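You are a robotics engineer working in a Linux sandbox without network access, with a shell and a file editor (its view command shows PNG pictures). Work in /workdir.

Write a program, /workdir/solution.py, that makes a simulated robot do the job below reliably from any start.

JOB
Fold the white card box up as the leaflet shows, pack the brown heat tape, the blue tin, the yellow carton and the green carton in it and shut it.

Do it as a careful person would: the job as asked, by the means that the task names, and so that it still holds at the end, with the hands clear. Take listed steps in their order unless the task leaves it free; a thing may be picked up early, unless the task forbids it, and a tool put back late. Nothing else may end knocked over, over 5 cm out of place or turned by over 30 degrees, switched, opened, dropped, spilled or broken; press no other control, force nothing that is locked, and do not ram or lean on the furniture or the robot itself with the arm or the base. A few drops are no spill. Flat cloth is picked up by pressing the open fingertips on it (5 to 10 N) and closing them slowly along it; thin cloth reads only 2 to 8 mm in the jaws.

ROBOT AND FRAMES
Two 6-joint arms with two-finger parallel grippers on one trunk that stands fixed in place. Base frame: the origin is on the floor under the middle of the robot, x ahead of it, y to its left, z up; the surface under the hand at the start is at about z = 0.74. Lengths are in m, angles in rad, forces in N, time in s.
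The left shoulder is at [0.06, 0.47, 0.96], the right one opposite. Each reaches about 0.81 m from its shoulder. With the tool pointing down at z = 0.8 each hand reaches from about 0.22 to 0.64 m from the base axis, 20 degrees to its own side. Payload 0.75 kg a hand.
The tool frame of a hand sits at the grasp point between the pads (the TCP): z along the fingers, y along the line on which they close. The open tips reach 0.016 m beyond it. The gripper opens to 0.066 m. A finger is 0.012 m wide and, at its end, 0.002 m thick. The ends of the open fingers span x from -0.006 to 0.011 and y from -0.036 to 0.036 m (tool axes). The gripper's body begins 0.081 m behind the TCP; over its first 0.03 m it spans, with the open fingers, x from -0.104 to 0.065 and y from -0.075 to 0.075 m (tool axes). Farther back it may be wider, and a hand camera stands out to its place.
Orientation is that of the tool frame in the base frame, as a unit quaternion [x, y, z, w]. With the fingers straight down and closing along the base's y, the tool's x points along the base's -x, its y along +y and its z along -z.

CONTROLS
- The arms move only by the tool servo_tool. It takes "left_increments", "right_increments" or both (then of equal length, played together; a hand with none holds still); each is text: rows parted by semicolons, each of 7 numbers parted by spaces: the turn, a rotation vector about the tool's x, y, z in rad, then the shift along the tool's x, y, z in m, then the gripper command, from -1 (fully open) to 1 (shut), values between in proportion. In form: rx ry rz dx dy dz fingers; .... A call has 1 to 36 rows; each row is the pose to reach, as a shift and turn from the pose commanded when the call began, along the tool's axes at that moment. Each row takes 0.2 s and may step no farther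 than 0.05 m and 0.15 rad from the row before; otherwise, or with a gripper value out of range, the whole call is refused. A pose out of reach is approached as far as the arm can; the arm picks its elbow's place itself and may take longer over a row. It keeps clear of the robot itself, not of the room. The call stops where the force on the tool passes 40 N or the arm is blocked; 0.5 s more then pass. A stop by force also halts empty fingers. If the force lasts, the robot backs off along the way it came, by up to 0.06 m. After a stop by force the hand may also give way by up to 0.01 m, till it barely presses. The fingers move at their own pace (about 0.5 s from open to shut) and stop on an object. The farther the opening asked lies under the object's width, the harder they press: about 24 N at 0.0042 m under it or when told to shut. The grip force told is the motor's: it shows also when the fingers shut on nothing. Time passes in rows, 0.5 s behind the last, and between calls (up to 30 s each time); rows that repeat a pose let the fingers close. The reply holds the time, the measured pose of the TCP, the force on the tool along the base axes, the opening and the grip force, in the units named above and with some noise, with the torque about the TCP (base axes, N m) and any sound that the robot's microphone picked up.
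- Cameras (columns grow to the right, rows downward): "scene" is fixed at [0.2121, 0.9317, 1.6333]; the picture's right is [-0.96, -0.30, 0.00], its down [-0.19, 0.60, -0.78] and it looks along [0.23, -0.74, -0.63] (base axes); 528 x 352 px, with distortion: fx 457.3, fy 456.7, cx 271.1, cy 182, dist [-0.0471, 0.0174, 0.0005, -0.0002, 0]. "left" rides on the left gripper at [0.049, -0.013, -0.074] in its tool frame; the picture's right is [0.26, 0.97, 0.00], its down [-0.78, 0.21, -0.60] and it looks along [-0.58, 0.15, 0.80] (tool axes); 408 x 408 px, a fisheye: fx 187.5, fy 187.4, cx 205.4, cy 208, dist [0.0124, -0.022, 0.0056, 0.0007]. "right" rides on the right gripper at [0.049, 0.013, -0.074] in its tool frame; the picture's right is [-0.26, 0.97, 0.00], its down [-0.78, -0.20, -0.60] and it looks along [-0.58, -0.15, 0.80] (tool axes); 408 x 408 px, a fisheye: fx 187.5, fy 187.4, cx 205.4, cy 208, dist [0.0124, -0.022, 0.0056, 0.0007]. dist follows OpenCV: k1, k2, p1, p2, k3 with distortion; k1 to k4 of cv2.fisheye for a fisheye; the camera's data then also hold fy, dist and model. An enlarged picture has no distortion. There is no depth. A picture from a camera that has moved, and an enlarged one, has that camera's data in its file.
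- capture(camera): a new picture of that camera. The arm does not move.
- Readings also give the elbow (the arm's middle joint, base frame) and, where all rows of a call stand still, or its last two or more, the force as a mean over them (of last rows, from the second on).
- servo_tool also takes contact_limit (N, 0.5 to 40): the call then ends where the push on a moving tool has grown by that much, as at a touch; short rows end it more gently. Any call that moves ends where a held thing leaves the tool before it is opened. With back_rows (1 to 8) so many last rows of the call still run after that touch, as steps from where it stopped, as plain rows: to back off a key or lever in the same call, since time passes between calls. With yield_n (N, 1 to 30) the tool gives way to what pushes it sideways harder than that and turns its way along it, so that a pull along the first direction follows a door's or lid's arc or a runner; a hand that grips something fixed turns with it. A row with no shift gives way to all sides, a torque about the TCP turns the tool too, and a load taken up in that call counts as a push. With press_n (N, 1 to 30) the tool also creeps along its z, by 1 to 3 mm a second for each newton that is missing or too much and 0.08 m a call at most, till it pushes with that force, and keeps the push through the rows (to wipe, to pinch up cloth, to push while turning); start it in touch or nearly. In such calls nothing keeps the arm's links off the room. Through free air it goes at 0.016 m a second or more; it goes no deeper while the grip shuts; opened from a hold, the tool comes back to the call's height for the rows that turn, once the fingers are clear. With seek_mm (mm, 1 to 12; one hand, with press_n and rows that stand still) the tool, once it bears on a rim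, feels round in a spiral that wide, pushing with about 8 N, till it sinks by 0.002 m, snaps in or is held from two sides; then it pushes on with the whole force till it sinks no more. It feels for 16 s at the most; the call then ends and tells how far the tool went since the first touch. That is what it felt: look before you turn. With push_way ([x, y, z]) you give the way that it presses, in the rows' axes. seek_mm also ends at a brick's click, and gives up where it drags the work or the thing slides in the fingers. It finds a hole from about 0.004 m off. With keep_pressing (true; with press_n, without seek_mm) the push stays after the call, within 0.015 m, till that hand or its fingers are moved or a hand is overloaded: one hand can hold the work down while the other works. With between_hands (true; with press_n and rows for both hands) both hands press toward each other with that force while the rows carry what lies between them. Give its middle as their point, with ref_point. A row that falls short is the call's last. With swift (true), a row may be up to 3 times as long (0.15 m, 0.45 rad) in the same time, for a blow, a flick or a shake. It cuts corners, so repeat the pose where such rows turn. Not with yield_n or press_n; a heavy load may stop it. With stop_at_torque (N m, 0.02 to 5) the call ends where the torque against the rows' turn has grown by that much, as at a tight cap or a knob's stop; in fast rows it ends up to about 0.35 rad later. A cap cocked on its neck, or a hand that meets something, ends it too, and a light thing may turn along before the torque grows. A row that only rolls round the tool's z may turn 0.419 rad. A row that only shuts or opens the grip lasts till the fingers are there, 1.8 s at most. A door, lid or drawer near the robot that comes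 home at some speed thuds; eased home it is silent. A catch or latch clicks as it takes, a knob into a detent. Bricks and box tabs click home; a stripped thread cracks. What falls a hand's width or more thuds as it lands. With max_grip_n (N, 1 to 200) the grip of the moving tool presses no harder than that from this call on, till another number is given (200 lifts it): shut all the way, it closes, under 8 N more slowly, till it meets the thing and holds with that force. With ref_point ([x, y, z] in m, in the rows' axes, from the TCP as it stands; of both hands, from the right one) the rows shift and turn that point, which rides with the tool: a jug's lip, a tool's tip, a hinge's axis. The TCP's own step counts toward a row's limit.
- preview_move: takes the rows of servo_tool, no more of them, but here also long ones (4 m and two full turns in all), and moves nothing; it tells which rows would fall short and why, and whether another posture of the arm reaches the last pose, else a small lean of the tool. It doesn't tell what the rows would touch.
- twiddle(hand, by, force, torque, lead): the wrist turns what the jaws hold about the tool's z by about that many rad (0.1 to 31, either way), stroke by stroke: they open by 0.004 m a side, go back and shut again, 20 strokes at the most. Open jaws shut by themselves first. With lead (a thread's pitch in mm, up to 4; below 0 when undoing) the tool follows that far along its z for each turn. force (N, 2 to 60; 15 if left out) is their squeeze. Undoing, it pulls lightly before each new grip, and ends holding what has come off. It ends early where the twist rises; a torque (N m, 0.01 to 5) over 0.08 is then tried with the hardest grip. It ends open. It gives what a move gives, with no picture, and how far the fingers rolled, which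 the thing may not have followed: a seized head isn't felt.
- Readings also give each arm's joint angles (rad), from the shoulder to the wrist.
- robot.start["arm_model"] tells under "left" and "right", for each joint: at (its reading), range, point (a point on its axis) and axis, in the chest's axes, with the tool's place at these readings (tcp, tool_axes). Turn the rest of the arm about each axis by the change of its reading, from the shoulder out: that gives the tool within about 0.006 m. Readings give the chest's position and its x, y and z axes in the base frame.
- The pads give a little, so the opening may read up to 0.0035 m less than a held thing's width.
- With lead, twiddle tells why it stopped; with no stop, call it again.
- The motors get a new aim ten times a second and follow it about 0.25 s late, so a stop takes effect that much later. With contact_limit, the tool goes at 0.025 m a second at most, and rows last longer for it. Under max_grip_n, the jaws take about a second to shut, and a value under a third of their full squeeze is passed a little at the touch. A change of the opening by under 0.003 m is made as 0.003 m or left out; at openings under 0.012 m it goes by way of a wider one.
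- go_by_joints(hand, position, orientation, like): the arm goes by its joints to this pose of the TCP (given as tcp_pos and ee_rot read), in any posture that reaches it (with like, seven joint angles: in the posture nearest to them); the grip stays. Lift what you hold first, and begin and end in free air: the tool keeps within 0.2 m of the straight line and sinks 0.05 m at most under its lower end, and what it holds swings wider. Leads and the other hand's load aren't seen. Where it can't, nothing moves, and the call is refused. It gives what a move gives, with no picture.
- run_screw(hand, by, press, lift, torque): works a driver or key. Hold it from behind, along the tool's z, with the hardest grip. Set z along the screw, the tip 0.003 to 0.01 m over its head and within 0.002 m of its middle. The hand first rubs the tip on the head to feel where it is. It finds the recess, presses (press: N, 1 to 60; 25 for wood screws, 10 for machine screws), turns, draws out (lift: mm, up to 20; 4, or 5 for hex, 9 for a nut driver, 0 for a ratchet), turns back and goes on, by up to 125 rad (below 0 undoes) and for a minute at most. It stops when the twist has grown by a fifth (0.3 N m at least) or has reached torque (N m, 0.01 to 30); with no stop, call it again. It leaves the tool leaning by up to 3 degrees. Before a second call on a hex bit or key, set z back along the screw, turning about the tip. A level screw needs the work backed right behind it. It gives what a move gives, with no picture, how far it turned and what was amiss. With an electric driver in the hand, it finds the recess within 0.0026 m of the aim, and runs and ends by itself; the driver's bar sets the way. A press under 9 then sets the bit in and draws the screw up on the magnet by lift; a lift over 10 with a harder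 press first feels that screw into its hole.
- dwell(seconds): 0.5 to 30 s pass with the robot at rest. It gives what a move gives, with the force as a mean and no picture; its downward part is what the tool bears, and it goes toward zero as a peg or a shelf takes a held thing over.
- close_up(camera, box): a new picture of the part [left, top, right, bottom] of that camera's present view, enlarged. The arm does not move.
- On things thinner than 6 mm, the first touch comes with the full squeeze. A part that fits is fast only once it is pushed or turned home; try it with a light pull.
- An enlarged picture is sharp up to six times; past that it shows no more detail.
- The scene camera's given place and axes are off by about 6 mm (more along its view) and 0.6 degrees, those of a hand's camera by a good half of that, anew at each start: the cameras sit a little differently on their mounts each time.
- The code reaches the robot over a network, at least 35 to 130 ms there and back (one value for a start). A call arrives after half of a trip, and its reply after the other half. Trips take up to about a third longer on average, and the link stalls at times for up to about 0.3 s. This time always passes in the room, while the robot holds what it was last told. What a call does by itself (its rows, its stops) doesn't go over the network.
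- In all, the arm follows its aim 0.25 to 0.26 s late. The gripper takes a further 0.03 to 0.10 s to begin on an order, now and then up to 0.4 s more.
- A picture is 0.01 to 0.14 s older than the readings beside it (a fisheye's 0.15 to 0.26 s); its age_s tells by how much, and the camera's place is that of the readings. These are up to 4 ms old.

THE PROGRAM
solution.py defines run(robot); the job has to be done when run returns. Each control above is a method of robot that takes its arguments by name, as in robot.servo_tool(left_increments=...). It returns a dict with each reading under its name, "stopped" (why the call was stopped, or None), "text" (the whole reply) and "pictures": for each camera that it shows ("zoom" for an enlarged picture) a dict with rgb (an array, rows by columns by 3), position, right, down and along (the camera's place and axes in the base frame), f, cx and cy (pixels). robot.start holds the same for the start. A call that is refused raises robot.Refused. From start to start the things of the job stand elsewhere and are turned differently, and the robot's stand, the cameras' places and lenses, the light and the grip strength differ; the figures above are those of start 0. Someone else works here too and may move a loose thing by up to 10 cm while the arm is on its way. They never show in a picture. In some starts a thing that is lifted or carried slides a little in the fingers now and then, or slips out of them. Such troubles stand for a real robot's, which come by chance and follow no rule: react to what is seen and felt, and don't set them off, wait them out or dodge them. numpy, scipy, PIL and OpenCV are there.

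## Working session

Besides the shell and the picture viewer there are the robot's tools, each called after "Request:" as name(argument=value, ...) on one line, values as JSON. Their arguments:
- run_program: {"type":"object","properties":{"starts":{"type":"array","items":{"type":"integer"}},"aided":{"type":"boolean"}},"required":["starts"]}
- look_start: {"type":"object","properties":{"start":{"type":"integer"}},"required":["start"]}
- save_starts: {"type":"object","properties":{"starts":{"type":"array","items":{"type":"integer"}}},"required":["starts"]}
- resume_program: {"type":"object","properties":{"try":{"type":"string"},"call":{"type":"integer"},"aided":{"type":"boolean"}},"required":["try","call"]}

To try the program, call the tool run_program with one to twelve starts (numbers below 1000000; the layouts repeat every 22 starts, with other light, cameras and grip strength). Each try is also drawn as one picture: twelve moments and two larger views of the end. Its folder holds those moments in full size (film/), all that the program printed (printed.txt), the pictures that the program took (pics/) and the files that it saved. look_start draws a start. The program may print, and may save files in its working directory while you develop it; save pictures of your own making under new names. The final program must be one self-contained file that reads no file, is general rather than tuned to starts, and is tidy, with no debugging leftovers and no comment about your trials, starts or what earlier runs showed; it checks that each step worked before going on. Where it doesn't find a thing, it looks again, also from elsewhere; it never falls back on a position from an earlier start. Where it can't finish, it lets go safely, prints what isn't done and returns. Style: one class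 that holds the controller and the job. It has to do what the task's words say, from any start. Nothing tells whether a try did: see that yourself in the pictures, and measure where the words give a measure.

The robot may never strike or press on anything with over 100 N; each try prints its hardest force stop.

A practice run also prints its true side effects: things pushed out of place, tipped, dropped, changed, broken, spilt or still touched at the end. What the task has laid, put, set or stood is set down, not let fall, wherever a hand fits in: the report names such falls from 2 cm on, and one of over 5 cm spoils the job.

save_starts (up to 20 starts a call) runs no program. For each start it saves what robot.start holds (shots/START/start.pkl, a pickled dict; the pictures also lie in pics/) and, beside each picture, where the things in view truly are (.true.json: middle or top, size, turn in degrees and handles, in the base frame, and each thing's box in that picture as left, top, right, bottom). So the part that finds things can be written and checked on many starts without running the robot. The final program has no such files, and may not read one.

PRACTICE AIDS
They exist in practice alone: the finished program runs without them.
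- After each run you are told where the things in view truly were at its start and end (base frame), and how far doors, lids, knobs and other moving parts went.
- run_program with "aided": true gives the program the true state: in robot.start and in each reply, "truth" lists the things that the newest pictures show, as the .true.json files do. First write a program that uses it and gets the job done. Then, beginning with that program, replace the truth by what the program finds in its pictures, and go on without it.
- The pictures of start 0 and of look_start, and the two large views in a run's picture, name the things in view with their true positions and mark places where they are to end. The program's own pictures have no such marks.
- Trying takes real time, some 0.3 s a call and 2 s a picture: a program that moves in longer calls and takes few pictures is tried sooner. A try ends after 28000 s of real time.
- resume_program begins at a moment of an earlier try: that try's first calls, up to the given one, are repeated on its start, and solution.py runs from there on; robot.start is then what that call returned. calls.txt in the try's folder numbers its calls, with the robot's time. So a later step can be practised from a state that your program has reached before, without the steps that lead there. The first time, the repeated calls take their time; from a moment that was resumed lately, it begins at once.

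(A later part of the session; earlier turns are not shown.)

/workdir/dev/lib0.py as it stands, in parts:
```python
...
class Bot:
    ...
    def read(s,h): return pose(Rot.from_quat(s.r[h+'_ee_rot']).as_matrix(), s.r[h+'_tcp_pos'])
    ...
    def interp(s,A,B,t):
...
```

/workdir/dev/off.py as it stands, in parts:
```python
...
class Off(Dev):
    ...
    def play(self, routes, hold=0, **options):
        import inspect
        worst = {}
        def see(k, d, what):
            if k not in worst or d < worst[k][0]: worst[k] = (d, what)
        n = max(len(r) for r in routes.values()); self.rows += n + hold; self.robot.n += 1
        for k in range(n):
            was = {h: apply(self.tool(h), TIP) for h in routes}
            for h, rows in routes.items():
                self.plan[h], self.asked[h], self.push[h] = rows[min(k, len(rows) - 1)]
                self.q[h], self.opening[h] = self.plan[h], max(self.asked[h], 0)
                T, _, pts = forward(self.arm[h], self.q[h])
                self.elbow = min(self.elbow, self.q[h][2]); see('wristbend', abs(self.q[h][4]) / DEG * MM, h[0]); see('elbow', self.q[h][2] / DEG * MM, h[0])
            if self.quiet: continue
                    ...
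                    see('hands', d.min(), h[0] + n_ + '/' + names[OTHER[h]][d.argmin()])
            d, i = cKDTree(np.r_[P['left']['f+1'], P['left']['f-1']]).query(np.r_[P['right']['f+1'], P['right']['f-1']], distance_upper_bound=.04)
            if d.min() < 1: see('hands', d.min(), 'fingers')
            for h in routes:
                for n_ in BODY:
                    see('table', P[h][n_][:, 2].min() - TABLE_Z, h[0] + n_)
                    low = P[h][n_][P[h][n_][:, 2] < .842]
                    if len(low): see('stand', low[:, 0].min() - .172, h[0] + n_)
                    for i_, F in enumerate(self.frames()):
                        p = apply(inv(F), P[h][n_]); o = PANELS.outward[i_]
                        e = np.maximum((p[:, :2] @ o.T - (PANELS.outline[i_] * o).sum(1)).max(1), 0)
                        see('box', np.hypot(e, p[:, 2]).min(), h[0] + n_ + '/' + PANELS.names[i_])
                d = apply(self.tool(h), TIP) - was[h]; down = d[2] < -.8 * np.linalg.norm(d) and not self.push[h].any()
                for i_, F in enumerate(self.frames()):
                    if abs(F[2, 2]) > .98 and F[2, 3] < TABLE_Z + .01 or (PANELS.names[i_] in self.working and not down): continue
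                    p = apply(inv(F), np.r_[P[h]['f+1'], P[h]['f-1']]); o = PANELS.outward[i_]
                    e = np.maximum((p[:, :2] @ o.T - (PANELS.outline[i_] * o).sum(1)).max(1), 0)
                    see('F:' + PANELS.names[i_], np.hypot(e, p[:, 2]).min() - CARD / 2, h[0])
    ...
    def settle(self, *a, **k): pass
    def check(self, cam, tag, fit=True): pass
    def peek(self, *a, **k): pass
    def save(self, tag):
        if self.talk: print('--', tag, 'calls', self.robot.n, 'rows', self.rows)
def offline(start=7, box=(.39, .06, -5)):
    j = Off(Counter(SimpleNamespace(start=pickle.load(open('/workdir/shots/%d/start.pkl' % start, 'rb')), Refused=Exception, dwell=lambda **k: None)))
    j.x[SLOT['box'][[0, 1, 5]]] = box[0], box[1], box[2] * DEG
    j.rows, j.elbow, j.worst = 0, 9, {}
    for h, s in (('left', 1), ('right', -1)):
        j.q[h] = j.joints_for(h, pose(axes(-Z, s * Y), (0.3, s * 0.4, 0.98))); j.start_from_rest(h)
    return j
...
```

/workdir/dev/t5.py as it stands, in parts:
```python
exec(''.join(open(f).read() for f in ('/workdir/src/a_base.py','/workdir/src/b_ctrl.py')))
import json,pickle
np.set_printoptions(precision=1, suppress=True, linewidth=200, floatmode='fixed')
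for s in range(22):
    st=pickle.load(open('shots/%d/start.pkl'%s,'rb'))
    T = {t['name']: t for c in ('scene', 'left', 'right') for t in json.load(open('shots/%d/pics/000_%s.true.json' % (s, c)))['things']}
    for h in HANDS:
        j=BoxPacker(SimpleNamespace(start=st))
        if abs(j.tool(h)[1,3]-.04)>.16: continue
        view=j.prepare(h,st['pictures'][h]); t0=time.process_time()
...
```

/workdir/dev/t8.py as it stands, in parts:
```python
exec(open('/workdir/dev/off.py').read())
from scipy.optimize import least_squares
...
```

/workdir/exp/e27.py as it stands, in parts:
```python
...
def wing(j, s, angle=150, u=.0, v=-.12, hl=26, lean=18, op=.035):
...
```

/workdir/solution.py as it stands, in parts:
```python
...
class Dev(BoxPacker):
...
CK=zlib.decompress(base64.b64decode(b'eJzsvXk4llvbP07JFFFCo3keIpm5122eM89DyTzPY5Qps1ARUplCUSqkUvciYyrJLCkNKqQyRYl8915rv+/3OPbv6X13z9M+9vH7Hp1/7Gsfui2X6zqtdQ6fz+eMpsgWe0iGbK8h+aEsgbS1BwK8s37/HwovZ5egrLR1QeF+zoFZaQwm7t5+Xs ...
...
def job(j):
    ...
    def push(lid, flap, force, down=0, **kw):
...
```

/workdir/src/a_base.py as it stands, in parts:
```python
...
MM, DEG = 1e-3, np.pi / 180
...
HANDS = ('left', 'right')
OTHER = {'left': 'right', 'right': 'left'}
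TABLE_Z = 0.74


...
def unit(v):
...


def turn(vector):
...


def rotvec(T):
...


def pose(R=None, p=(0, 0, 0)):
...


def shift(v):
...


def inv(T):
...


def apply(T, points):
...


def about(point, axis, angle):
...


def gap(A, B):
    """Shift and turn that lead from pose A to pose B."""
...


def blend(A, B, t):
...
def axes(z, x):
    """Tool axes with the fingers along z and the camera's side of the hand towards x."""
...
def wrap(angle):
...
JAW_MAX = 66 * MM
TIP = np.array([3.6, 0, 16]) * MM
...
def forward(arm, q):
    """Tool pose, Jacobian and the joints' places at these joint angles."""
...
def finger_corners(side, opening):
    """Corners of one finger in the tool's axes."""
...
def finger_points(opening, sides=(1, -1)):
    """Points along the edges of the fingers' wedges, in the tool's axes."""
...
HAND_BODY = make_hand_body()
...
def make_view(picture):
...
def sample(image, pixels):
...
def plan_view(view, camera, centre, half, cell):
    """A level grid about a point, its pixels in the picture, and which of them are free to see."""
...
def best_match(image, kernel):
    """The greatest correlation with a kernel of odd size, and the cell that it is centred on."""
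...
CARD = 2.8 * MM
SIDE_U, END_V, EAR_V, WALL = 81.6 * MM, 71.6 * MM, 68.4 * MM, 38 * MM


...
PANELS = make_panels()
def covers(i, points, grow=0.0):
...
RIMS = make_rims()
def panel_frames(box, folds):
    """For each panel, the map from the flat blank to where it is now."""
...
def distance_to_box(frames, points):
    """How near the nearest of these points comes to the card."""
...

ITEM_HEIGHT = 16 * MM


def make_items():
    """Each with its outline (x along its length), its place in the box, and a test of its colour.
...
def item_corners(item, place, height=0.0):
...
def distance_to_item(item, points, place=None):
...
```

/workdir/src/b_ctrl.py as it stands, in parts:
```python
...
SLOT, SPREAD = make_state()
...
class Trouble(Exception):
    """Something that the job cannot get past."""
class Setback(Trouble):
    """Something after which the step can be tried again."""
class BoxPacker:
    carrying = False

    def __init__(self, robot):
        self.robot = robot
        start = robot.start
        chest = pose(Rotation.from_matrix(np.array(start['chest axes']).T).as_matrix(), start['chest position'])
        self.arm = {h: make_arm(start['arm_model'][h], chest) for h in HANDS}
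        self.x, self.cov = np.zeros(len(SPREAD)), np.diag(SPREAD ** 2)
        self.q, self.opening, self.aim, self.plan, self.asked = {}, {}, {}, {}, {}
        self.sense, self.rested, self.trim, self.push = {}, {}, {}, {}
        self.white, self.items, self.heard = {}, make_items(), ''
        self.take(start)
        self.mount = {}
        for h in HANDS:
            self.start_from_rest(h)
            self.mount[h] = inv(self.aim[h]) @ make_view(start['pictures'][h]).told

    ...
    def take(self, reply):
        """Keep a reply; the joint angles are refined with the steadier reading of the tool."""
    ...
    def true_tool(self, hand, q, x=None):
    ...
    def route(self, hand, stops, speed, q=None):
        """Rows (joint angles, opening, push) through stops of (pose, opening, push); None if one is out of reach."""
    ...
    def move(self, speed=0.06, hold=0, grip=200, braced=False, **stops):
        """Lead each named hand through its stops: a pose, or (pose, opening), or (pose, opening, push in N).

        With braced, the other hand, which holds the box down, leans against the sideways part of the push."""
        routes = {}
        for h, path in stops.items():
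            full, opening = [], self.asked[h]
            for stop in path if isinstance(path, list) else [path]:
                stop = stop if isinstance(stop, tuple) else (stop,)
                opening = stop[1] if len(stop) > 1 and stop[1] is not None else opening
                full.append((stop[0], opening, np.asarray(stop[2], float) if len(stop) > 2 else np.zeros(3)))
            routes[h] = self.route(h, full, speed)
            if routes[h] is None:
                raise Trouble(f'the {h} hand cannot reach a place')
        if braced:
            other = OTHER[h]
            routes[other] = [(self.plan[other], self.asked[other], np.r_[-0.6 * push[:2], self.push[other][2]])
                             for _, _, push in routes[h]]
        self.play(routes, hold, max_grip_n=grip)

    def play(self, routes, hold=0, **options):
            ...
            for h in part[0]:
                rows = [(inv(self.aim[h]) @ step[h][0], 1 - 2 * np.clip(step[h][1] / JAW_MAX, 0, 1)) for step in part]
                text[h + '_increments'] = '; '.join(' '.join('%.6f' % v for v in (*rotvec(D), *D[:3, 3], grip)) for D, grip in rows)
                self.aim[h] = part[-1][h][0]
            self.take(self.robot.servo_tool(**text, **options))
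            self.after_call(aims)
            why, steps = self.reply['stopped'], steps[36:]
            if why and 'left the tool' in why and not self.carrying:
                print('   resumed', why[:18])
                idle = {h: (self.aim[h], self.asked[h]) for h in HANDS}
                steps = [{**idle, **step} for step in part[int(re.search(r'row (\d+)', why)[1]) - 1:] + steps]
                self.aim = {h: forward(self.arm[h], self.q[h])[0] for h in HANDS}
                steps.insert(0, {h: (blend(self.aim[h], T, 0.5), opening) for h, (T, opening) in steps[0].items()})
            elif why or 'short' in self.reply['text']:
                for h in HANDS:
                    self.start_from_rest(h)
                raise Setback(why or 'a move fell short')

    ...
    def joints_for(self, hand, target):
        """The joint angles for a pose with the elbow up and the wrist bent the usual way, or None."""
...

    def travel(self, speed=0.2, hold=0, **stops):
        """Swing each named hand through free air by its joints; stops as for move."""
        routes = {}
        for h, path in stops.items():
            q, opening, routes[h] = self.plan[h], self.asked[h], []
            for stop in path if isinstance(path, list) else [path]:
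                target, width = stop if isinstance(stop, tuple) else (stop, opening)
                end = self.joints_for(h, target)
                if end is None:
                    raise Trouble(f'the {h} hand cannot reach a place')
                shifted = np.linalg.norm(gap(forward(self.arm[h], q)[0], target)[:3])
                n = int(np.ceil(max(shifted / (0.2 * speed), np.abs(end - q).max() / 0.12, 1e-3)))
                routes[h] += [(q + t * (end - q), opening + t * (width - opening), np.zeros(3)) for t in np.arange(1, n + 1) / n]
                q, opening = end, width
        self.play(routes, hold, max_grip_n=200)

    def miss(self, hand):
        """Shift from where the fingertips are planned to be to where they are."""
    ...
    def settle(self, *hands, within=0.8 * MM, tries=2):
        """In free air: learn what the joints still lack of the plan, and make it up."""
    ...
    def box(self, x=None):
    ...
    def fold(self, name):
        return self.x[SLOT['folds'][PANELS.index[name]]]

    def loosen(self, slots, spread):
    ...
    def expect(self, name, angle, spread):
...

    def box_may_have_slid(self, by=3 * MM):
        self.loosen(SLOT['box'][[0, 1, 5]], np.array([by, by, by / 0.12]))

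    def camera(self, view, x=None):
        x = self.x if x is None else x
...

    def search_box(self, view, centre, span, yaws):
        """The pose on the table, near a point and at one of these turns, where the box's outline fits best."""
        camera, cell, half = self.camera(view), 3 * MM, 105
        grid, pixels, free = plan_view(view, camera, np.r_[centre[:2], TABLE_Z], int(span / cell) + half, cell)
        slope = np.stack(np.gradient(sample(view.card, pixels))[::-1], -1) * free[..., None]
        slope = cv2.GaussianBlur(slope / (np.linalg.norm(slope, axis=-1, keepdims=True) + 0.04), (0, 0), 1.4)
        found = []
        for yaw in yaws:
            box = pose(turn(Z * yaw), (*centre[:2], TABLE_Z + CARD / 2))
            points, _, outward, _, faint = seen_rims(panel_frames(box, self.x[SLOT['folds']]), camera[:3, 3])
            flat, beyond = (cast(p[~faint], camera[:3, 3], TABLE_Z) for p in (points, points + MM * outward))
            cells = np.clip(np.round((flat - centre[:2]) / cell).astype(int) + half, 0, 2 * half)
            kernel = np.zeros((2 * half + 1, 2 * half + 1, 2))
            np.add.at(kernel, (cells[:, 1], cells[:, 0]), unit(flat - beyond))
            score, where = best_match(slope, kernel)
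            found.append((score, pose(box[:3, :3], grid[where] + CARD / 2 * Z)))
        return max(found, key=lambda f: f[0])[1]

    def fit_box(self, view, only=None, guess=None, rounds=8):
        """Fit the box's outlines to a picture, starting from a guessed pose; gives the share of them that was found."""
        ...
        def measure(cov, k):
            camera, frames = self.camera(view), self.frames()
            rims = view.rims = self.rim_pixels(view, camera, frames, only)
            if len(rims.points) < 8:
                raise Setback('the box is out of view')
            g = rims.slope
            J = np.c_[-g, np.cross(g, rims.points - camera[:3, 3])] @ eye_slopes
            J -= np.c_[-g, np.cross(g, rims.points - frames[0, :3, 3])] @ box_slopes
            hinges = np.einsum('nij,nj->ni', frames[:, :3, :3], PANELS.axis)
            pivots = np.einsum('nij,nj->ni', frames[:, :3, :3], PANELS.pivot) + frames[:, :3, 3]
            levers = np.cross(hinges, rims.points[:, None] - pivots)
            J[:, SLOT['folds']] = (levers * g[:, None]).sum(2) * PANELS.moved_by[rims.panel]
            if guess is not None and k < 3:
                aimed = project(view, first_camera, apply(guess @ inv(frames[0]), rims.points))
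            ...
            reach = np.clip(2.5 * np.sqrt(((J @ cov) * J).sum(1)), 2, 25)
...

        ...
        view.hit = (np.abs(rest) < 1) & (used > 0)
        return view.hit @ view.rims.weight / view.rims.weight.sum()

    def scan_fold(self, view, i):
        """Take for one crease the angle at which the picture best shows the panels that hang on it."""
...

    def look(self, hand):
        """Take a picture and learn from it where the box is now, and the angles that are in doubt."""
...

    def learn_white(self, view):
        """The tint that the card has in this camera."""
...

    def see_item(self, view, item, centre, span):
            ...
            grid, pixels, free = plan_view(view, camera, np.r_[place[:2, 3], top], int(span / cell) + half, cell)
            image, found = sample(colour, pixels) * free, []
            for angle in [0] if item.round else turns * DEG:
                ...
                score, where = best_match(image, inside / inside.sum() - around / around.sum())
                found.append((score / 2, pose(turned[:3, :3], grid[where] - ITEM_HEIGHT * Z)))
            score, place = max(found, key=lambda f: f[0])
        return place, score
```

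```bash
cd /workdir; python3 - <<'EOF'
p='src/b_ctrl.py'; s=open(p).read()
s=s.replace('''    def search_box(self, view, centre, span, yaws):
        """The pose on the table, near a point and at one of these turns, where the box's outline fits best."""
        camera, cell, half = self.camera(view), 3 * MM, 105
        grid, pixels, free = plan_view(view, camera, np.r_[centre[:2], TABLE_Z], int(span / cell) + half, cell)
''','''    def search_box(self, view):
        """The pose on the table where the box's outline fits the picture best."""
        camera, cell, half = self.camera(view), 3 * MM, 105
        centre = np.r_[camera[:2, 3], TABLE_Z]
        grid, pixels, free = plan_view(view, camera, centre, 150, cell)
''').replace('for yaw in yaws:','for yaw in np.arange(-70, 60, 2) * DEG:').replace('''            box = pose(turn(Z * yaw), (*centre[:2], TABLE_Z + CARD / 2))''','''            box = pose(turn(Z * yaw), centre + CARD / 2 * Z)''')
s=s[:s.index('    def look(self')]+'''    def look(self, hand, slid=3 * MM):
        """Take a picture and learn from it where the box is now, and the angles that are in doubt."""
        view = self.picture(hand)
        self.loosen(SLOT['box'][[0, 1, 5]], slid * np.array([1, 1, 8]))
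        before = self.x.copy(), self.cov.copy()
        doubtful = np.diag(self.cov)[SLOT['folds']] > (3.5 * DEG) ** 2
        guess = self.search_box(view) if slid > 30 * MM else None
        if doubtful.any():
            self.fit_box(view, PANELS.moved_by @ doubtful == 0, guess)
            for i in np.flatnonzero(doubtful):
                self.scan_fold(view, i)
        if self.fit_box(view, None, None if doubtful.any() else guess) < 0.45:
            self.x, self.cov = before
            raise Setback('the box is not where it was')
        return view

'''+s[s.index('    def learn_white('):]
s=s.replace('''            if len(rims.points) < 8:
                raise Setback('the box is out of view')
''','''            if not len(rims.points):
                return np.zeros(0), np.zeros((0, len(self.x))), np.zeros(0), np.zeros(0)
''').replace('''return view.hit @ view.rims.weight / view.rims.weight.sum()''','''return view.hit @ view.rims.weight / (view.rims.weight.sum() + 3)''')
s=s.replace('''            image, found = sample(colour, pixels) * free, []''','''            image, found = np.where(free, sample(colour, pixels), -0.7 if cell > 2 * MM else 0), []''')
s=s.replace('''                found.append((score / 2, pose(turned[:3, :3], grid[where] - ITEM_HEIGHT * Z)))
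            score, place = max(found, key=lambda f: f[0])
        return place, score
''','''                found.append((score, pose(turned[:3, :3], grid[where] - ITEM_HEIGHT * Z), inside))
            _, place, inside = max(found, key=lambda f: f[0])
        return place, best_match(np.maximum(image, 0), inside / inside.sum())[0]
''')
s=s.replace('''    def box_may_have_slid(self, by=3 * MM):
        self.loosen(SLOT['box'][[0, 1, 5]], np.array([by, by, by / 0.12]))

''','')
s=s.replace('''        return self.x[SLOT['folds'][PANELS.index[name]]]
''','''        """A crease's angle in degrees."""
        return self.x[SLOT['folds'][PANELS.index[name]]] / DEG
''')
s=s.replace("""                print('   resumed', why[:18])
""","")
s=s.replace('''    def travel(self, speed=0.2, hold=0, **stops):
        """Swing each named hand through free air by its joints; stops as for move."""
        routes = {}
        for h, path in stops.items():
            q, opening, routes[h] = self.plan[h], self.asked[h], []
            for stop in path if isinstance(path, list) else [path]:
                target, width = stop if isinstance(stop, tuple) else (stop, opening)
                end = self.joints_for(h, target)
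                if end is None:
                    raise Trouble(f'the {h} hand cannot reach a place')
                shifted = np.linalg.norm(gap(forward(self.arm[h], q)[0], target)[:3])
                n = int(np.ceil(max(shifted / (0.2 * speed), np.abs(end - q).max() / 0.12, 1e-3)))
                routes[h] += [(q + t * (end - q), opening + t * (width - opening), np.zeros(3)) for t in np.arange(1, n + 1) / n]
                q, opening = end, width
        self.play(routes, hold, max_grip_n=200)
''','''    def travel(self, hand, stops, hold=0):
        """Swing a hand through free air by its joints, through stops of (pose, opening)."""
        q, opening, rows = self.plan[hand], self.asked[hand], []
        for target, width in stops:
            end = self.joints_for(hand, target)
            if end is None:
                raise Setback(f'the {hand} hand cannot reach a place')
            shifted = np.linalg.norm(gap(self.true_tool(hand, q)[0], target)[:3])
            n = int(np.ceil(max(shifted / 0.04, np.abs(end - q).max() / 0.12, 1e-3)))
            rows += [(q + t * (end - q), opening + t * (width - opening), np.zeros(3)) for t in np.arange(1, n + 1) / n]
            q, opening = end, width
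        self.play({hand: rows}, hold, max_grip_n=200)
''').replace("raise Trouble(f'the {h} hand cannot reach a place')","raise Setback(f'the {h} hand cannot reach a place')")
s=s.replace("self.white, self.items, self.heard = {}, make_items(), ''","self.white, self.items, self.heard = {}, make_items(), ''\n        self.place, self.carrying = None, False").replace("    carrying = False\n\n","")
open(p,'w').write(s)
p='src/a_base.py'; s=open(p).read()
s=s.replace("TABLE_Z = 0.74\n","SIDE = {'left': 1, 'right': -1}\nTABLE_Z = 0.74\n")
open(p,'w').write(s)
EOF
cat > src/c_job.py <<'EOF'

    # ------------------------------------------------------------ getting about

    def planned(self, hand):
        return self.true_tool(hand, self.plan[hand])[0]

    def at(self, tip, R):
        """Tool pose with the middle of the fingertips at a point; both given in the box's frame."""
        return self.box() @ pose(R, np.asarray(tip, float) - R @ TIP)

    def leaning(self, hand, lean):
        """Tool axes for a hand that leans to its own side, with its camera on that side."""
        return axes((0, -SIDE[hand] * np.sin(lean * DEG), -np.cos(lean * DEG)), SIDE[hand] * Y)

    def reach(self, hand, target, opening, hold=0):
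        """Go through free air to a pose, by way of a height that clears the box."""
        top = max(apply(frame, np.c_[o, 0 * o[:, 0]])[:, 2].max() for frame, o in zip(self.frames(), PANELS.outline))
        start, end = (shift(max(max(top + 0.03, TABLE_Z + 0.07) - apply(T, TIP)[2], 0) * Z) @ T for T in (self.planned(hand), target))
        self.travel(hand, [(start, self.asked[hand]), (end, opening), (target, opening)], hold)

    def let_go(self, hand):
        """Take the push and the squeeze off a hand and lift it."""
        opening = max(self.opening[hand] + 5 * MM * (self.reply[hand + '_grip_force'] > 3), self.asked[hand])
        start = self.planned(hand)
        eased = [(start, opening, self.push[hand] * t) for t in (0.6, 0.3, 0)]
        self.move(speed=0.1, **{hand: eased + [shift(50 * MM * Z) @ start]})

    def stand_by(self, hand):
        spot = pose(self.leaning(hand, 0), (0.38, 0.04 + SIDE[hand] * 0.37, TABLE_Z + 0.15))
        if self.push[hand].any():
            self.let_go(hand)
        if np.abs(gap(self.planned(hand), spot)).max() > 0.03:
            self.reach(hand, spot, self.asked[hand])

    def overlook(self, hand, ahead=0.0):
        """Bring a hand's camera high over the table, turned forward by this angle."""
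        self.stand_by(OTHER[hand])
        R = turn(-Y * ahead * DEG) @ turn(-X * SIDE[hand] * 12 * DEG) @ axes(-Z, -X)
        self.reach(hand, pose(R, (0.41 + 0.003 * ahead, 0.04 + SIDE[hand] * 0.07, TABLE_Z + 0.22)), JAW_MAX, hold=3)

    def hold_down(self, hand, u, v, lean, opening, force):
        """Press the box to the table with the open fingertips, unless the hand does so already."""
        if self.push[hand].any():
            return
        R = self.leaning(hand, lean)
        height = CARD / 2 - ((finger_corners(1, opening)[:4] - TIP) @ R[2]).min()
        self.reach(hand, self.at((u, v, height + 60 * MM), R), opening, hold=2)
        self.look(hand)
        on = self.at((u, v, height), R)
        self.move(speed=0.08, **{hand: shift(5 * MM * Z) @ on})
        self.move(speed=0.02, hold=1, **{hand: [on, (on, opening, -force * Z)]})

    # ------------------------------------------------------------ trying till it has worked

    def until(self, what, done, step, creases=(), tries=4):
        """Repeat a step, which is told the number of the attempt, till it is seen to have worked."""
        for attempt in range(tries):
            if done():
                return
            try:
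                step(attempt)
            except Setback as setback:
                print(f'{what}: {setback}')
                self.recover(creases)
        if not done():
            raise Trouble(f'{what} did not work')

    def withdraw(self):
        self.carrying = False
        for hand in HANDS:
            if apply(self.tool(hand), TIP)[2] < TABLE_Z + 0.13:
                self.let_go(hand)
        for hand in HANDS:
            self.stand_by(hand)

    def recover(self, creases):
        """Take the hands away, see anew how the box lies, and put it back in its place."""
        self.withdraw()
        for name in creases:
            self.expect(name, self.fold(name), 25)
        self.find_box()
        if self.place is not None:
            self.slide_box(self.place, 15 * MM)

    def find_box(self):
        for hand, ahead in (('left', 0), ('right', 0), ('left', 15), ('right', -15)):
            try:
                self.overlook(hand, ahead)
                self.look(hand, 0.1)
                return self.stand_by(hand)
            except Setback:
                continue
        raise Trouble('the box cannot be found')

    def calibrate(self, hand):
        """Learn a hand's errors from pictures of the flat blank and of its own fingertips."""
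        side = SIDE[hand]
        self.overlook(hand)
        self.learn_white(self.look(hand, 0.1))
        centre = np.array([0.35, 0.03 + side * 0.06, TABLE_Z + 0.095])
        for yaw, tilt, offset in ((0, (0, 0), 0), (-1.4, (-0.5, -0.5), (0.06, 0, -0.02)), (0.6, (-0.5, 0.4), (-0.03, 0, -0.02))):
            R = turn((side * tilt[0], tilt[1], 0)) @ turn(Z * side * yaw) @ axes(-Z, -X)
            self.move(speed=0.2, hold=3, **{hand: pose(R, centre + offset)})
            if yaw == 0:
                self.fit_fingers(hand, make_view(self.robot.close_up(camera=hand, box=[110, 110, 310, 310])['pictures']['zoom']))
            self.look(hand, 0)

    def get_bearings(self):
        for hand in HANDS:
            for attempt in range(4):
                known = self.x.copy(), self.cov.copy()
                try:
                    self.calibrate(hand)
                    break
                except Setback:
                    self.x, self.cov = known
            else:
                raise Trouble('the blank cannot be found')
        try:
            self.overlook('left')
            self.look('left', 0)
        except Setback:
            self.find_box()

    # ------------------------------------------------------------ sliding the box

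    def slide_box(self, place, within=7 * MM):
        """Slide the box under the fingertips of both hands to a working place."""
        spots = {'left': (0, 0.01, CARD / 2), 'right': (0.025, -0.145, CARD / 2)}

        def there():
            off = gap(self.box(), place)
            return np.linalg.norm(off[:2]) < within and abs(off[5]) < 6 * within

        def touch(hand, box, up=0.0, force=0.0):
            R = self.leaning(hand, 25)
            return pose(R, apply(box, spots[hand]) + (up + 2 * MM) * Z - R @ TIP), 4 * MM, -force * Z

        def drag(attempt):
            for hand in HANDS:
                self.reach(hand, *touch(hand, self.box(), 60 * MM)[:2], hold=2)
            self.look('left')
            start, force = self.box(), 6 + attempt
            self.move(speed=0.08, **{h: touch(h, start, 5 * MM) for h in HANDS})
            self.move(speed=0.02, hold=1, **{h: [touch(h, start), touch(h, start, 0, force)] for h in HANDS})
            steps = 1 + int(max(np.linalg.norm(gap(touch(h, start)[0], touch(h, place)[0])) for h in HANDS) / (8 * MM))
            path = [blend(start, place, t) for t in np.linspace(0, 1, steps + 1)[1:]]
            self.move(speed=0.1, hold=2, **{h: [touch(h, box, 0, force) for box in path] for h in HANDS})
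            self.note('dragged', 'left'); self.note('dragged', 'right')
            self.x[SLOT['box'][[0, 1, 5]]] = *place[:2, 3], rotvec(place)[2]
            self.move(speed=0.12, hold=3, **{h: [touch(h, place, 0, force * t) for t in np.linspace(1, -0.2, 7)]
                                             + [(touch(h, place, 120 * MM)[0], JAW_MAX)] for h in HANDS})
            self.look('left', 10 * MM)

        self.place = None
        self.until('sliding the box', there, drag, tries=5)
        self.place = place
        for hand in HANDS:
            self.stand_by(hand)

    # ------------------------------------------------------------ working at a crease

    def crease(self, name, along=0.0, towards=Y, lean=0.0):
        """A frame on a panel's crease: x leads out over the flat panel, z is the inner side of the panel it hangs on.

        The hand's camera is to be on the side of the box's direction `towards`, and the hand leans that way."""
        i = PANELS.index[name]
        way = PANELS.way[i]
        frame = self.frames()[PANELS.parent[i]] @ pose(np.c_[way, np.cross(Z, way), Z], PANELS.pivot[i])
        facing = np.sign(frame[:3, 1] @ self.box()[:3, :3] @ towards)
        return SimpleNamespace(frame=frame @ shift(facing * along * Y), outer=facing, inner=-facing,
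                               upright=axes((0, -facing * np.sin(lean * DEG), -np.cos(lean * DEG)), facing * Y))

    def footed(self, crease, roll, opening, finger, out, height):
        """Tool pose rolled over the crease, with one fingertip this far out from it and this high."""
        R = turn(-Y * roll * DEG) @ crease.upright
        place = out * X - R @ (TIP + finger * opening / 2 * Y)
        place[2] = height - (finger_corners(finger, opening)[:4] @ R[2]).min()
        return crease.frame @ pose(R, place)

    def lever_up(self, hand, name, width, start, high, **how):
        """One stroke: a finger pins the card inside the crease, the other grips the panel's rim and rolls it up."""
        inset, low, squeeze, press = 9 * MM, -3.3, 16, -16 * Z

        def rim(roll, angle):
            corner = turn(-Y * angle * DEG) @ (width, 0, -CARD / 2) - (-inset, 0, CARD / 2)
            across, _, up = turn(Y * roll * DEG) @ corner
            return across - 0.095 * max(up, 0), up

        def stroke(roll):
            angles = np.arange(roll, roll + 90)
            opening = rim(roll, angles[np.argmin([abs(rim(roll, a)[1] - rim(low, start)[1]) for a in angles])])[0]
            return self.footed(crease, roll, opening - MM, crease.inner, -inset, CARD / 2), opening - 8 * MM, press

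        crease, opening, wide = self.crease(name, **how), rim(low, start)[0], width + inset + 8 * MM
        outside = opening - inset
        above = self.footed(crease, -7, opening, crease.outer, outside + 4 * MM, 25 * MM)
        if np.linalg.norm(gap(self.planned(hand), above)[:3]) > 30 * MM:
            self.reach(hand, above, opening, hold=2)
            self.look(hand)
            crease = self.crease(name, **how)
        self.move(speed=0.06, **{hand: [(self.footed(crease, -7, opening, crease.outer, outside + 4 * MM, h * MM), opening) for h in (22, 12)]})
        self.move(speed=0.02, hold=1, **{hand: [
            self.footed(crease, -7, opening, crease.outer, outside + 4 * MM, -CARD / 2),
            self.footed(crease, -6, opening, crease.outer, outside - MM, -CARD / 2),
            (self.footed(crease, low, opening, crease.inner, -inset - MM, CARD / 2), opening, press)]})
        self.play({hand: [(self.plan[hand], opening - 8 * MM, press)]}, hold=3, max_grip_n=squeeze)
        self.note('squeezed', hand, opening)
        self.move(speed=0.07, grip=squeeze, **{hand: [stroke(roll) for roll in np.linspace(0, high, 8)]})
        self.note('top', hand, stroke(high)[1] + 8 * MM)
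        self.play({hand: [(self.plan[hand], self.opening[hand] + 2 * MM, press * t) for t in (1, 0.6, 0.3, 0)]})
        self.move(speed=0.1, hold=2, **{hand: [
            (self.footed(crease, high - 5, wide, crease.inner, -inset - 2 * MM, 4 * MM), wide),
            self.footed(crease, 0, wide, crease.inner, -inset - 2 * MM, 25 * MM)]})

    def lift_rim(self, hand, names, width, high, **how):
        """Lever a flat panel (the last of these creases) till its rim stays far enough off the table to be caught."""
        def slope():
            return sum(self.fold(name) for name in names)

        def stroke(attempt):
            self.lever_up(hand, names[0], width, max(slope(), 0), high, **how)
            self.expect(names[-1], 10, 7)
            self.look(hand)

        self.until(f'lifting the {names[-1]} panel', lambda: slope() > 8, stroke, names[-1:], tries=10)

    def swing(self, hand, name, links, shapes, rest, torque, opening, hold, dwell=0, **how):
        """Carry a raised rim round with the pad of the outer finger, through these angles of its creases and back."""
        roll, depth = -10, 8 * MM

        def stop(angles, back=0.0, effort=1.0):
            headings = np.cumsum(angles) * DEG
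            ways = np.c_[np.cos(headings), 0 * headings, np.sin(headings)]
            normal = np.cross(ways[-1], Y)
            rim = links @ ways - normal * CARD / 2
            slant = max(headings[-1], (84.4 + roll) * DEG)
            dip = min(depth, (rim[2] + CARD / 2 - 0.5 * MM) / np.sin(slant))
            out, _, height = rim - dip * np.array([np.cos(slant), 0, np.sin(slant)])
            bent = np.clip((angles[0] - shapes[0][0]) / (shapes[-1][0] - shapes[0][0]), 0, 1)
            force = normal * torque * np.sqrt(bent) / (np.sum(links) - depth) - ways[-1] * np.interp(headings[-1] / DEG, (35, 70), (3, 0))
            return self.footed(crease, roll, opening, crease.outer, out + back, height), opening, effort * crease.frame[:3, :3] @ force

        crease = self.crease(name, **how)
        self.reach(hand, shift(30 * MM * Z) @ stop(shapes[0], 6 * MM, 0)[0], opening)
        self.hold_down(OTHER[hand], **hold)
        crease = self.crease(name, **how)
        self.move(speed=0.08, **{hand: stop(shapes[0], 6 * MM, 0)})
        self.move(speed=0.04, hold=2, braced=True, **{hand: [stop(shapes[0], 0, 0)] + [stop(angles) for angles in shapes]})
        if dwell:
            self.settle(hand, within=1.5 * MM)
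            self.take(self.robot.dwell(seconds=dwell))
            self.trim[hand] *= 0
        self.note('swung', hand); self.peek(hand, 'over')
        clear = stop(rest, 9 * MM, 0)[0]
        back = [stop(angles, 0, 0.3) for angles in np.linspace(shapes[-1], rest, 5)]
        self.move(speed=0.06, hold=2, braced=True, **{hand: back + [clear, shift(30 * MM * Z) @ clear]})

    def fold_over(self, hand, name, width, angle, least, lever, **how):
        """Fold a panel that lies on the table so far over that it springs back no farther than to the least angle."""
        def step(attempt):
            self.lift_rim(hand, [name], width, **lever)
            shapes = np.linspace(self.fold(name), min(angle + 4 * attempt, 177), 13)[:, None]
            self.swing(hand, name, np.array([width]), shapes, [least], **how)
            self.expect(name, least + 4, 7)
            self.look(hand)

        self.until(f'folding the {name} panel', lambda: self.fold(name) > least, step, [name])
        self.stand_by(OTHER[hand])

    def fold_sides(self):
        for name, u, lever_lean, lean in (('side-', 15 * MM, 5, 14), ('side+', -15 * MM, 14, 22)):
            self.fold_over('left', name, 37 * MM, 149, 86.5, dict(high=33, along=0.04, lean=lever_lean),
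                           hold=dict(u=u, v=-0.045, lean=36, opening=0.05, force=17),
                           torque=0.17, opening=0.05, dwell=5, along=0.045, lean=lean)
            for end in ('front', 'back'):
                self.expect(f'{end} ear{name[-1]}', -12, 8)
            self.look('left')

    def crease_lid(self):
        """Crease the wings square and the flap less than square: its spring is what holds the lid shut."""
        for name, u, lean in (('wing-', 0.01, 8), ('wing+', 0, 18)):
            self.fold_over('right', name, 29.3 * MM, 176, 86, dict(high=36, towards=-Y, along=0.025, lean=8),
                           hold=dict(u=u, v=-0.12, lean=30, opening=0.06, force=20),
                           torque=0.19, opening=0.035, dwell=1, towards=-Y, along=0.025, lean=lean)
        self.fold_over('right', 'flap', 29.3 * MM, 130, 60, dict(high=36, towards=-X),
                       hold=dict(u=0, v=-0.095, lean=28, opening=0.03, force=20), torque=0.13, opening=0.028, towards=-X)

    # ------------------------------------------------------------ pushing at a panel that stands free

    def frames_with(self, **angles):
        folds = self.x[SLOT['folds']].copy()
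        for name, angle in angles.items():
            folds[PANELS.index[name]] = angle * DEG
        return dict(zip(PANELS.names, panel_frames(self.box(), folds)))

    def against(self, frame, name, point, R, opening=0.0, finger=0):
        """Tool pose with a fingertip (0: both) at a point of a panel, backed off till it just touches the outer face."""
        tool = pose(R, apply(frame, (*point, 0)) - R @ (TIP + finger * opening / 2 * Y))
        points = apply(inv(frame) @ tool, finger_points(opening, (finger,) if finger else (1, -1)))
        depth = points[covers(PANELS.index[name], points, MM), 2].max() + CARD / 2
        return shift(-depth * frame[:3, 2]) @ tool

    def fold_ear(self, hand, name, angle):
        i, lean, opening, rest = PANELS.index[name], 18, 28 * MM, 90
        side = np.sign(PANELS.pivot[i, 0])
        finger = side * np.sign(self.leaning(hand, lean)[0, 1])

        def stop(a, back=0.0, force=0.0, up=0.0):
            frame = self.frames_with(**{name: a})[name]
            point = (side * (SIDE_U + np.interp(a, (0, 90), (8, 15)) * MM), PANELS.way[i, 1] * (EAR_V + 34 * MM))
            R = self.box()[:3, :3] @ turn(Y * side * np.interp(a, (0, 120), (5, 0)) * DEG) @ self.leaning(hand, lean)
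            place = self.against(frame, name, point, R, opening, finger)
            return shift(frame[:3, :3] @ (side * up, 0, -back)) @ place, opening, force * frame[:3, 2]

        self.hold_down(OTHER[hand], 0, -SIDE[hand] * 0.092, lean=26, opening=0.06, force=14)
        self.reach(hand, stop(self.fold(name), 11 * MM, up=40 * MM)[0], opening, hold=2)
        self.expect(name, self.fold(name), 5)
        self.look(hand, MM)
        start = self.fold(name)
        self.move(speed=0.06, hold=8, **{hand: [stop(start, 11 * MM, up=35 * MM), stop(start, 10 * MM)]
                                         + [stop(a, 0, 1.2) for a in np.linspace(start, angle, 14)]})
        self.peek(hand, 'over')
        self.move(speed=0.07, hold=2, **{hand: [stop(a) for a in np.linspace(angle, rest, 5)]
                                         + [stop(rest, 14 * MM), stop(rest, 14 * MM, up=40 * MM)]})
        self.expect(name, 84, 7)
        self.expect(PANELS.names[PANELS.parent[i]], self.fold(PANELS.names[PANELS.parent[i]]) - 2, 3)
        self.look(hand, MM)

    def square_side(self, name, lean, angle):
        """Nudge a side that has sagged outward back to upright."""
        R = self.box()[:3, :3] @ self.leaning('left', lean)
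        point = (np.sign(PANELS.pivot[PANELS.index[name], 0]) * (SIDE_U + 26 * MM), 0.04)

        def stop(a, back=0.0, force=0.0):
            frame = self.frames_with(**{name: a})[name]
            return shift(-back * frame[:3, 2]) @ self.against(frame, name, point, R), 0, force * frame[:3, 2]

        self.hold_down('right', 0, -0.092, lean=26, opening=0.06, force=14)
        start = self.fold(name)
        first = stop(start, 10 * MM)[0]
        self.reach('left', shift(25 * MM * Z) @ first, 0)
        self.move(speed=0.04, hold=10, left=[first] + [stop(a, 0, 2) for a in np.linspace(start, angle, 4)])
        self.move(speed=0.05, hold=2, left=[first, (shift(35 * MM * Z) @ first, 30 * MM)])
        self.expect(name, 89, 4)
        self.look('left', MM)

    def fold_ears(self):
        for hand, end in (('right', 'back'), ('left', 'front')):
            for h in HANDS:
                self.stand_by(h)
            for name in (end + ' ear+', end + ' ear-'):
                self.until(f'folding the {name}', lambda: self.fold(name) > 72,
                           lambda attempt: self.fold_ear(hand, name, 160 + 4 * attempt), [name])
        for name, lean in (('side-', 10), ('side+', 18)):
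            self.until(f'squaring the {name} panel', lambda: self.fold(name) > 86.5,
                       lambda attempt: self.square_side(name, lean, 95 + 4 * attempt), [name])
        self.stand_by('right')

    # ------------------------------------------------------------ the front wall

    def front_shape(self):
        return np.array([self.fold(name) for name in FRONT])

    def raise_front(self, attempt):
        self.lift_rim('left', FRONT[1:], 41.8 * MM, 36, towards=-X)
        rest = (45, 3, 23)
        self.swing('left', 'front', np.array([38.1, 6.7, 35.1]) * MM, np.linspace(self.front_shape(), (89, 11, 38), 14), rest,
                   torque=0.16, opening=0.04, hold=FRONT_HOLD, towards=-X)
        for name, angle, spread in zip(FRONT, rest, (7, 3, 6)):
            self.expect(name, angle, spread)
        self.look('left', MM)

    def astride(self, shape, lean, opening=None, back=0.0, force=0.0, reach=27 * MM):
        """The left hand over the front wall: one fingertip on the inner wall, the other this far off the outer one."""
        crease = self.crease('front', towards=-X)
        frames = self.frames_with(**dict(zip(FRONT, shape)))
        R = crease.frame[:3, :3] @ turn(Y * lean * DEG) @ crease.upright
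        inner, front = frames['inner'], frames['front']
        place = shift(-back * inner[:3, 2]) @ self.against(inner, 'inner', (0, 0.1164 + reach), R, 0, crease.inner)
        across = crease.outer * R[:, 1]
        if opening is None:
            opening = (apply(inv(front) @ place, TIP)[2] + CARD / 2) / -(across @ front[:3, 2])
        return shift(across * opening / 2) @ place, opening, force * inner[:3, 2]

    def roll_front(self, attempt):
        """Roll the front wall over the ears between the jaws, and work it till its tabs click into their slots."""
        def pinch(shape, lean, closer, down, reach):
            place, opening, _ = self.astride(shape, lean, reach=reach * MM)
            return place, opening - closer * MM, -down * Z

        self.hold_down('right', **FRONT_HOLD)
        start = self.front_shape()
        upright, over = np.maximum(start, (87, 14, 30)), np.maximum(start, (88, 62, 52))
        first = self.astride(start, 28, 0.048, 10 * MM)
        self.reach('left', shift(20 * MM * Z) @ first[0], first[1])
        self.move(speed=0.08, left=first)
        self.move(speed=0.05, hold=3, braced=True, left=[self.astride(a, 28, 0.048, 0, 2) for a in np.linspace(start, upright, 6)]
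                  + [self.astride(a, 28, 0.048, 0, 5) for a in np.linspace(upright, over, 6)[1:]])
        self.peek('left', 'down')
        for stop in (((89, 65, 55), 28, 3, 4, 27), ((90, 75, 62), 20, 3, 4, 27), ((90, 90, 50), 8, 4, 1, 29),
                     ((90, 90, 60), -2, 4, 1, 29), ((90, 80, 80), 2, 4, 1, 29), ((90, 74, 96), 6, 4, 1, 29),
                     ((90, 72, 108), 8, 4, 1, 29), ((90, 90, 90), -3, 4, 5, 29)):
            self.move(speed=0.03, hold=2, left=pinch(*stop))
            if stop[1] in (-2, 6, -3): self.note(stop[0], 'left'); self.peek('left', 'pinch')
        held = self.planned('left')
        for grip, lean, down in ((12, 0, 6), (6, 0, 8), (6, -4, 12), (4, 0, 12), (4, -4, 16), (10, 4, 12), (6, -8, 16)):
            if self.heard.count('click') < 2:
                rocked = about(apply(held, TIP), self.box()[:3, 0], -lean * DEG) @ held
                self.move(speed=0.03, hold=6, grip=grip, left=(rocked, 0, -down * Z))
                self.note((grip, lean, down), 'left'); self.peek('left', 'rock')
        self.move(speed=0.03, hold=2, left=(held, 24 * MM))
        self.move(speed=0.06, hold=2, left=shift(45 * MM * Z) @ held)
        for name, angle in zip(FRONT, (90, 83, 96)):
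            self.expect(name, angle, 6 if self.heard.count('click') < 2 else 2)
        for side in '+-':
            self.expect('front ear' + side, 90, 2)
        self.look('left')

    def fold_front(self):
        def locked():
            return self.heard.count('click') >= 2 and self.fold('front') > 84 and self.front_shape().sum() > 255

        self.until('raising the front wall', lambda: self.fold('front') > 25, self.raise_front, FRONT)
        self.until('locking the front wall', locked, self.roll_front, FRONT)
        for hand in HANDS:
            self.stand_by(hand)

    # ------------------------------------------------------------ the back wall and the lid

    def raise_back(self, attempt):
        """Swing the lid and the back wall up by the near wing."""
        top, rest = 76, 45

        def pinch(back, opening=0.0, up=0.0):
            R = self.box()[:3, :3] @ self.leaning('right', np.interp(back, (0, top), (10, -18)))
            tip = apply(self.frames_with(back=back)['wing-'], (-0.0963, -0.16, 0)) + R[:, 2] * 6 * MM + up * Z
            return pose(R, tip - R @ TIP), opening

        start = self.fold('back')
        self.reach('right', *pinch(start, 0.03, 0.04))
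        self.hold_down('left', 0.03, 0.02, lean=26, opening=0.04, force=14)
        self.move(speed=0.05, right=pinch(start, 0.03))
        self.move(speed=0.01, grip=8, hold=4, right=pinch(start, 0, MM))
        self.move(speed=0.05, grip=8, hold=25, right=[pinch(a) for a in np.linspace(start, top, 11)])
        self.note('lifted', 'right'); self.peek('right', 'lifted')
        self.move(speed=0.06, grip=8, right=[pinch(a) for a in np.linspace(top, rest, 5)])
        free = pinch(rest)[0]
        self.move(speed=0.06, hold=2, right=[(free, 0.025), shift(self.box()[:3, :3] @ (0, 0.025, 0.03)) @ free])
        self.expect('back', 33, 7)
        self.expect('lid', 0, 3)
        self.look('right', MM)

    def bring_lid(self):
        """Push the back wall upright and the lid most of the way over, while the left hand keeps the box in place."""
        R = self.box()[:3, :3] @ self.leaning('right', 55)

        def under(back, lid):
            end = apply(self.frames_with(back=back, lid=lid)['lid'], (0, -0.244, -CARD / 2))
            return pose(R, end - R @ np.array([-8.2, 0, -4]) * MM), 0.04

        def behind(back, lid, along, force=0.0):
            frame = self.frames_with(back=back, lid=lid)['lid']
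            return pose(R, apply(frame, (0, -0.1097 - along, -CARD / 2 - 4 * MM)) - R @ TIP), 0.04, force * frame[:3, 2]

        steady = self.leaning('left', 42)
        self.reach('left', self.at((0, 0.068, 0.075), steady), 0.05, hold=2)
        self.expect('back', self.fold('back'), 4)
        self.look('left')
        on = self.at((0, 0.068, 0.043), steady)
        self.move(speed=0.03, hold=1, left=[on, (on, 0.05, self.box()[:3, :3] @ (0, -2, -12))])
        back = self.fold('back')
        first = under(back - 6, 0)
        self.reach('right', shift(self.box()[:3, :3] @ (0, -0.02, 0.005)) @ first[0], 0.04)
        self.move(speed=0.06, hold=2, right=[first, under(back, 0), under(back + 6, 4), under(back + 13, 9),
                                             behind(back + 20, 14, 0.113), behind(back + 26, 14, 0.08), behind(66, 12, 0.05, 1)])
        self.move(speed=0.05, hold=2, right=[behind(*a, 0.048, 2) for a in ((78, 16), (88, 32), (90, 45), (90, 58), (90, 72))])
        self.expect('back', 88, 2)
        self.expect('lid', 66, 6)
        for side in '+-':
            self.expect('back ear' + side, 90, 2)
        self.move(speed=0.03, hold=1, left=[(shift(MM * Y) @ on, 0.05), self.at((0, 0.095, 0.065), steady)])

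    def roof(self, lid, flap, wider=0.0, up=0.0):
        """The left hand astride the lid's end: one fingertip on the lid, the other on the flap."""
        frames = self.frames_with(back=89, lid=lid, flap=flap)
        on_lid, on_flap = apply(frames['lid'], (0, -0.2266, -CARD / 2)), apply(frames['flap'], (0, -0.2616, -CARD / 2))
        x = -self.box()[:3, 0]
        z = np.cross(x, unit(on_flap - on_lid))
        R = axes(-np.sign(z[2]) * z, x)
        return pose(R, (on_lid + on_flap) / 2 - up * R[:, 2] - R @ TIP), np.linalg.norm(on_flap - on_lid) + wider

    def tuck_flap(self):
        """With the right hand behind the back wall, the left bends the flap in past the front wall and presses the lid home."""
        forward_ = self.box()[:3, 1]

        def backstop(off, height, force=0.0):
            return self.at((0, -0.0765 - off, height), self.leaning('right', 48)), 0.05, force * forward_

        def bend(lid, flap, force, down=0.0):
            return *self.roof(lid, flap), -force * forward_ - down * Z

        flap = self.fold('flap')
        self.reach('left', *self.roof(self.fold('lid'), flap, 0.02, 0.04), hold=2)
        self.look('left')
        lid = self.fold('lid') + 4
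        self.move(speed=0.03, hold=2, left=[self.roof(lid - 4, flap, 0.014, 0.025), self.roof(lid, flap, 0.014)])
        away = shift(8 * MM * (Z - forward_)) @ self.planned('right')
        self.move(speed=0.05, hold=1, right=[away, backstop(0.012, 0.052), backstop(0.012, 0.03), backstop(0, 0.03)])
        self.peek('left', 'behind')
        self.move(speed=0.012, hold=3, left=[bend(70, flap, 0), bend(72, 108, 1.8)], right=[backstop(0, 0.03), backstop(0, 0.03, 1.8)])
        self.peek('left', 'bent')
        self.move(speed=0.02, hold=3, left=[bend(79, 108, 1.8), bend(85, 108, 1.8, 2)])
        self.peek('left', 'low')
        level = axes(-Z, -X)
        self.move(speed=0.02, hold=3, left=[bend(85, 108, 0, 1), (self.at((0, 0.057, 0.05), turn(-X * 8 * DEG) @ level), 0.03, -2 * Z),
                                            self.at((0, 0.054, 0.046), level), (self.at((0, 0.054, 0.0395), level), 0.03, -10 * Z)])
        self.note('pressed', 'left'); self.peek('left', 'pressed')
        self.move(speed=0.05, right=(shift(0.02 * Z - 0.03 * forward_) @ self.planned('right'), 0.05))

    def shut_lid(self, attempt):
        self.bring_lid()
        self.tuck_flap()
        self.let_go('left')
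        for name, spread in (('back', 4), ('lid', 6), ('flap', 2), ('wing+', 2), ('wing-', 2)):
            self.expect(name, 90, spread)
        self.overlook('left')
        self.look('left')

    # ------------------------------------------------------------ the things to pack

    def find_items(self, wanted):
        """Look over the table, from one place after another, till these things have been seen."""
        best = {item.name: 0.0 for item in wanted}
        for hand, ahead in (('left', 22), ('right', 22), ('left', 0), ('right', 0), ('left', -15), ('right', 35)):
            self.overlook(hand, ahead)
            view = self.picture(hand)
            for item in wanted:
                place, fill = self.see_item(view, item, np.array([0.48, 0.05, TABLE_Z]), 0.36)
                self.tell(item, place, fill)
                if fill > best[item.name]:
                    item.pose, best[item.name] = self.resting(place), fill
            if min(best.values()) > 0.6:
                break
        missing = [name for name, fill in best.items() if fill < 0.4]
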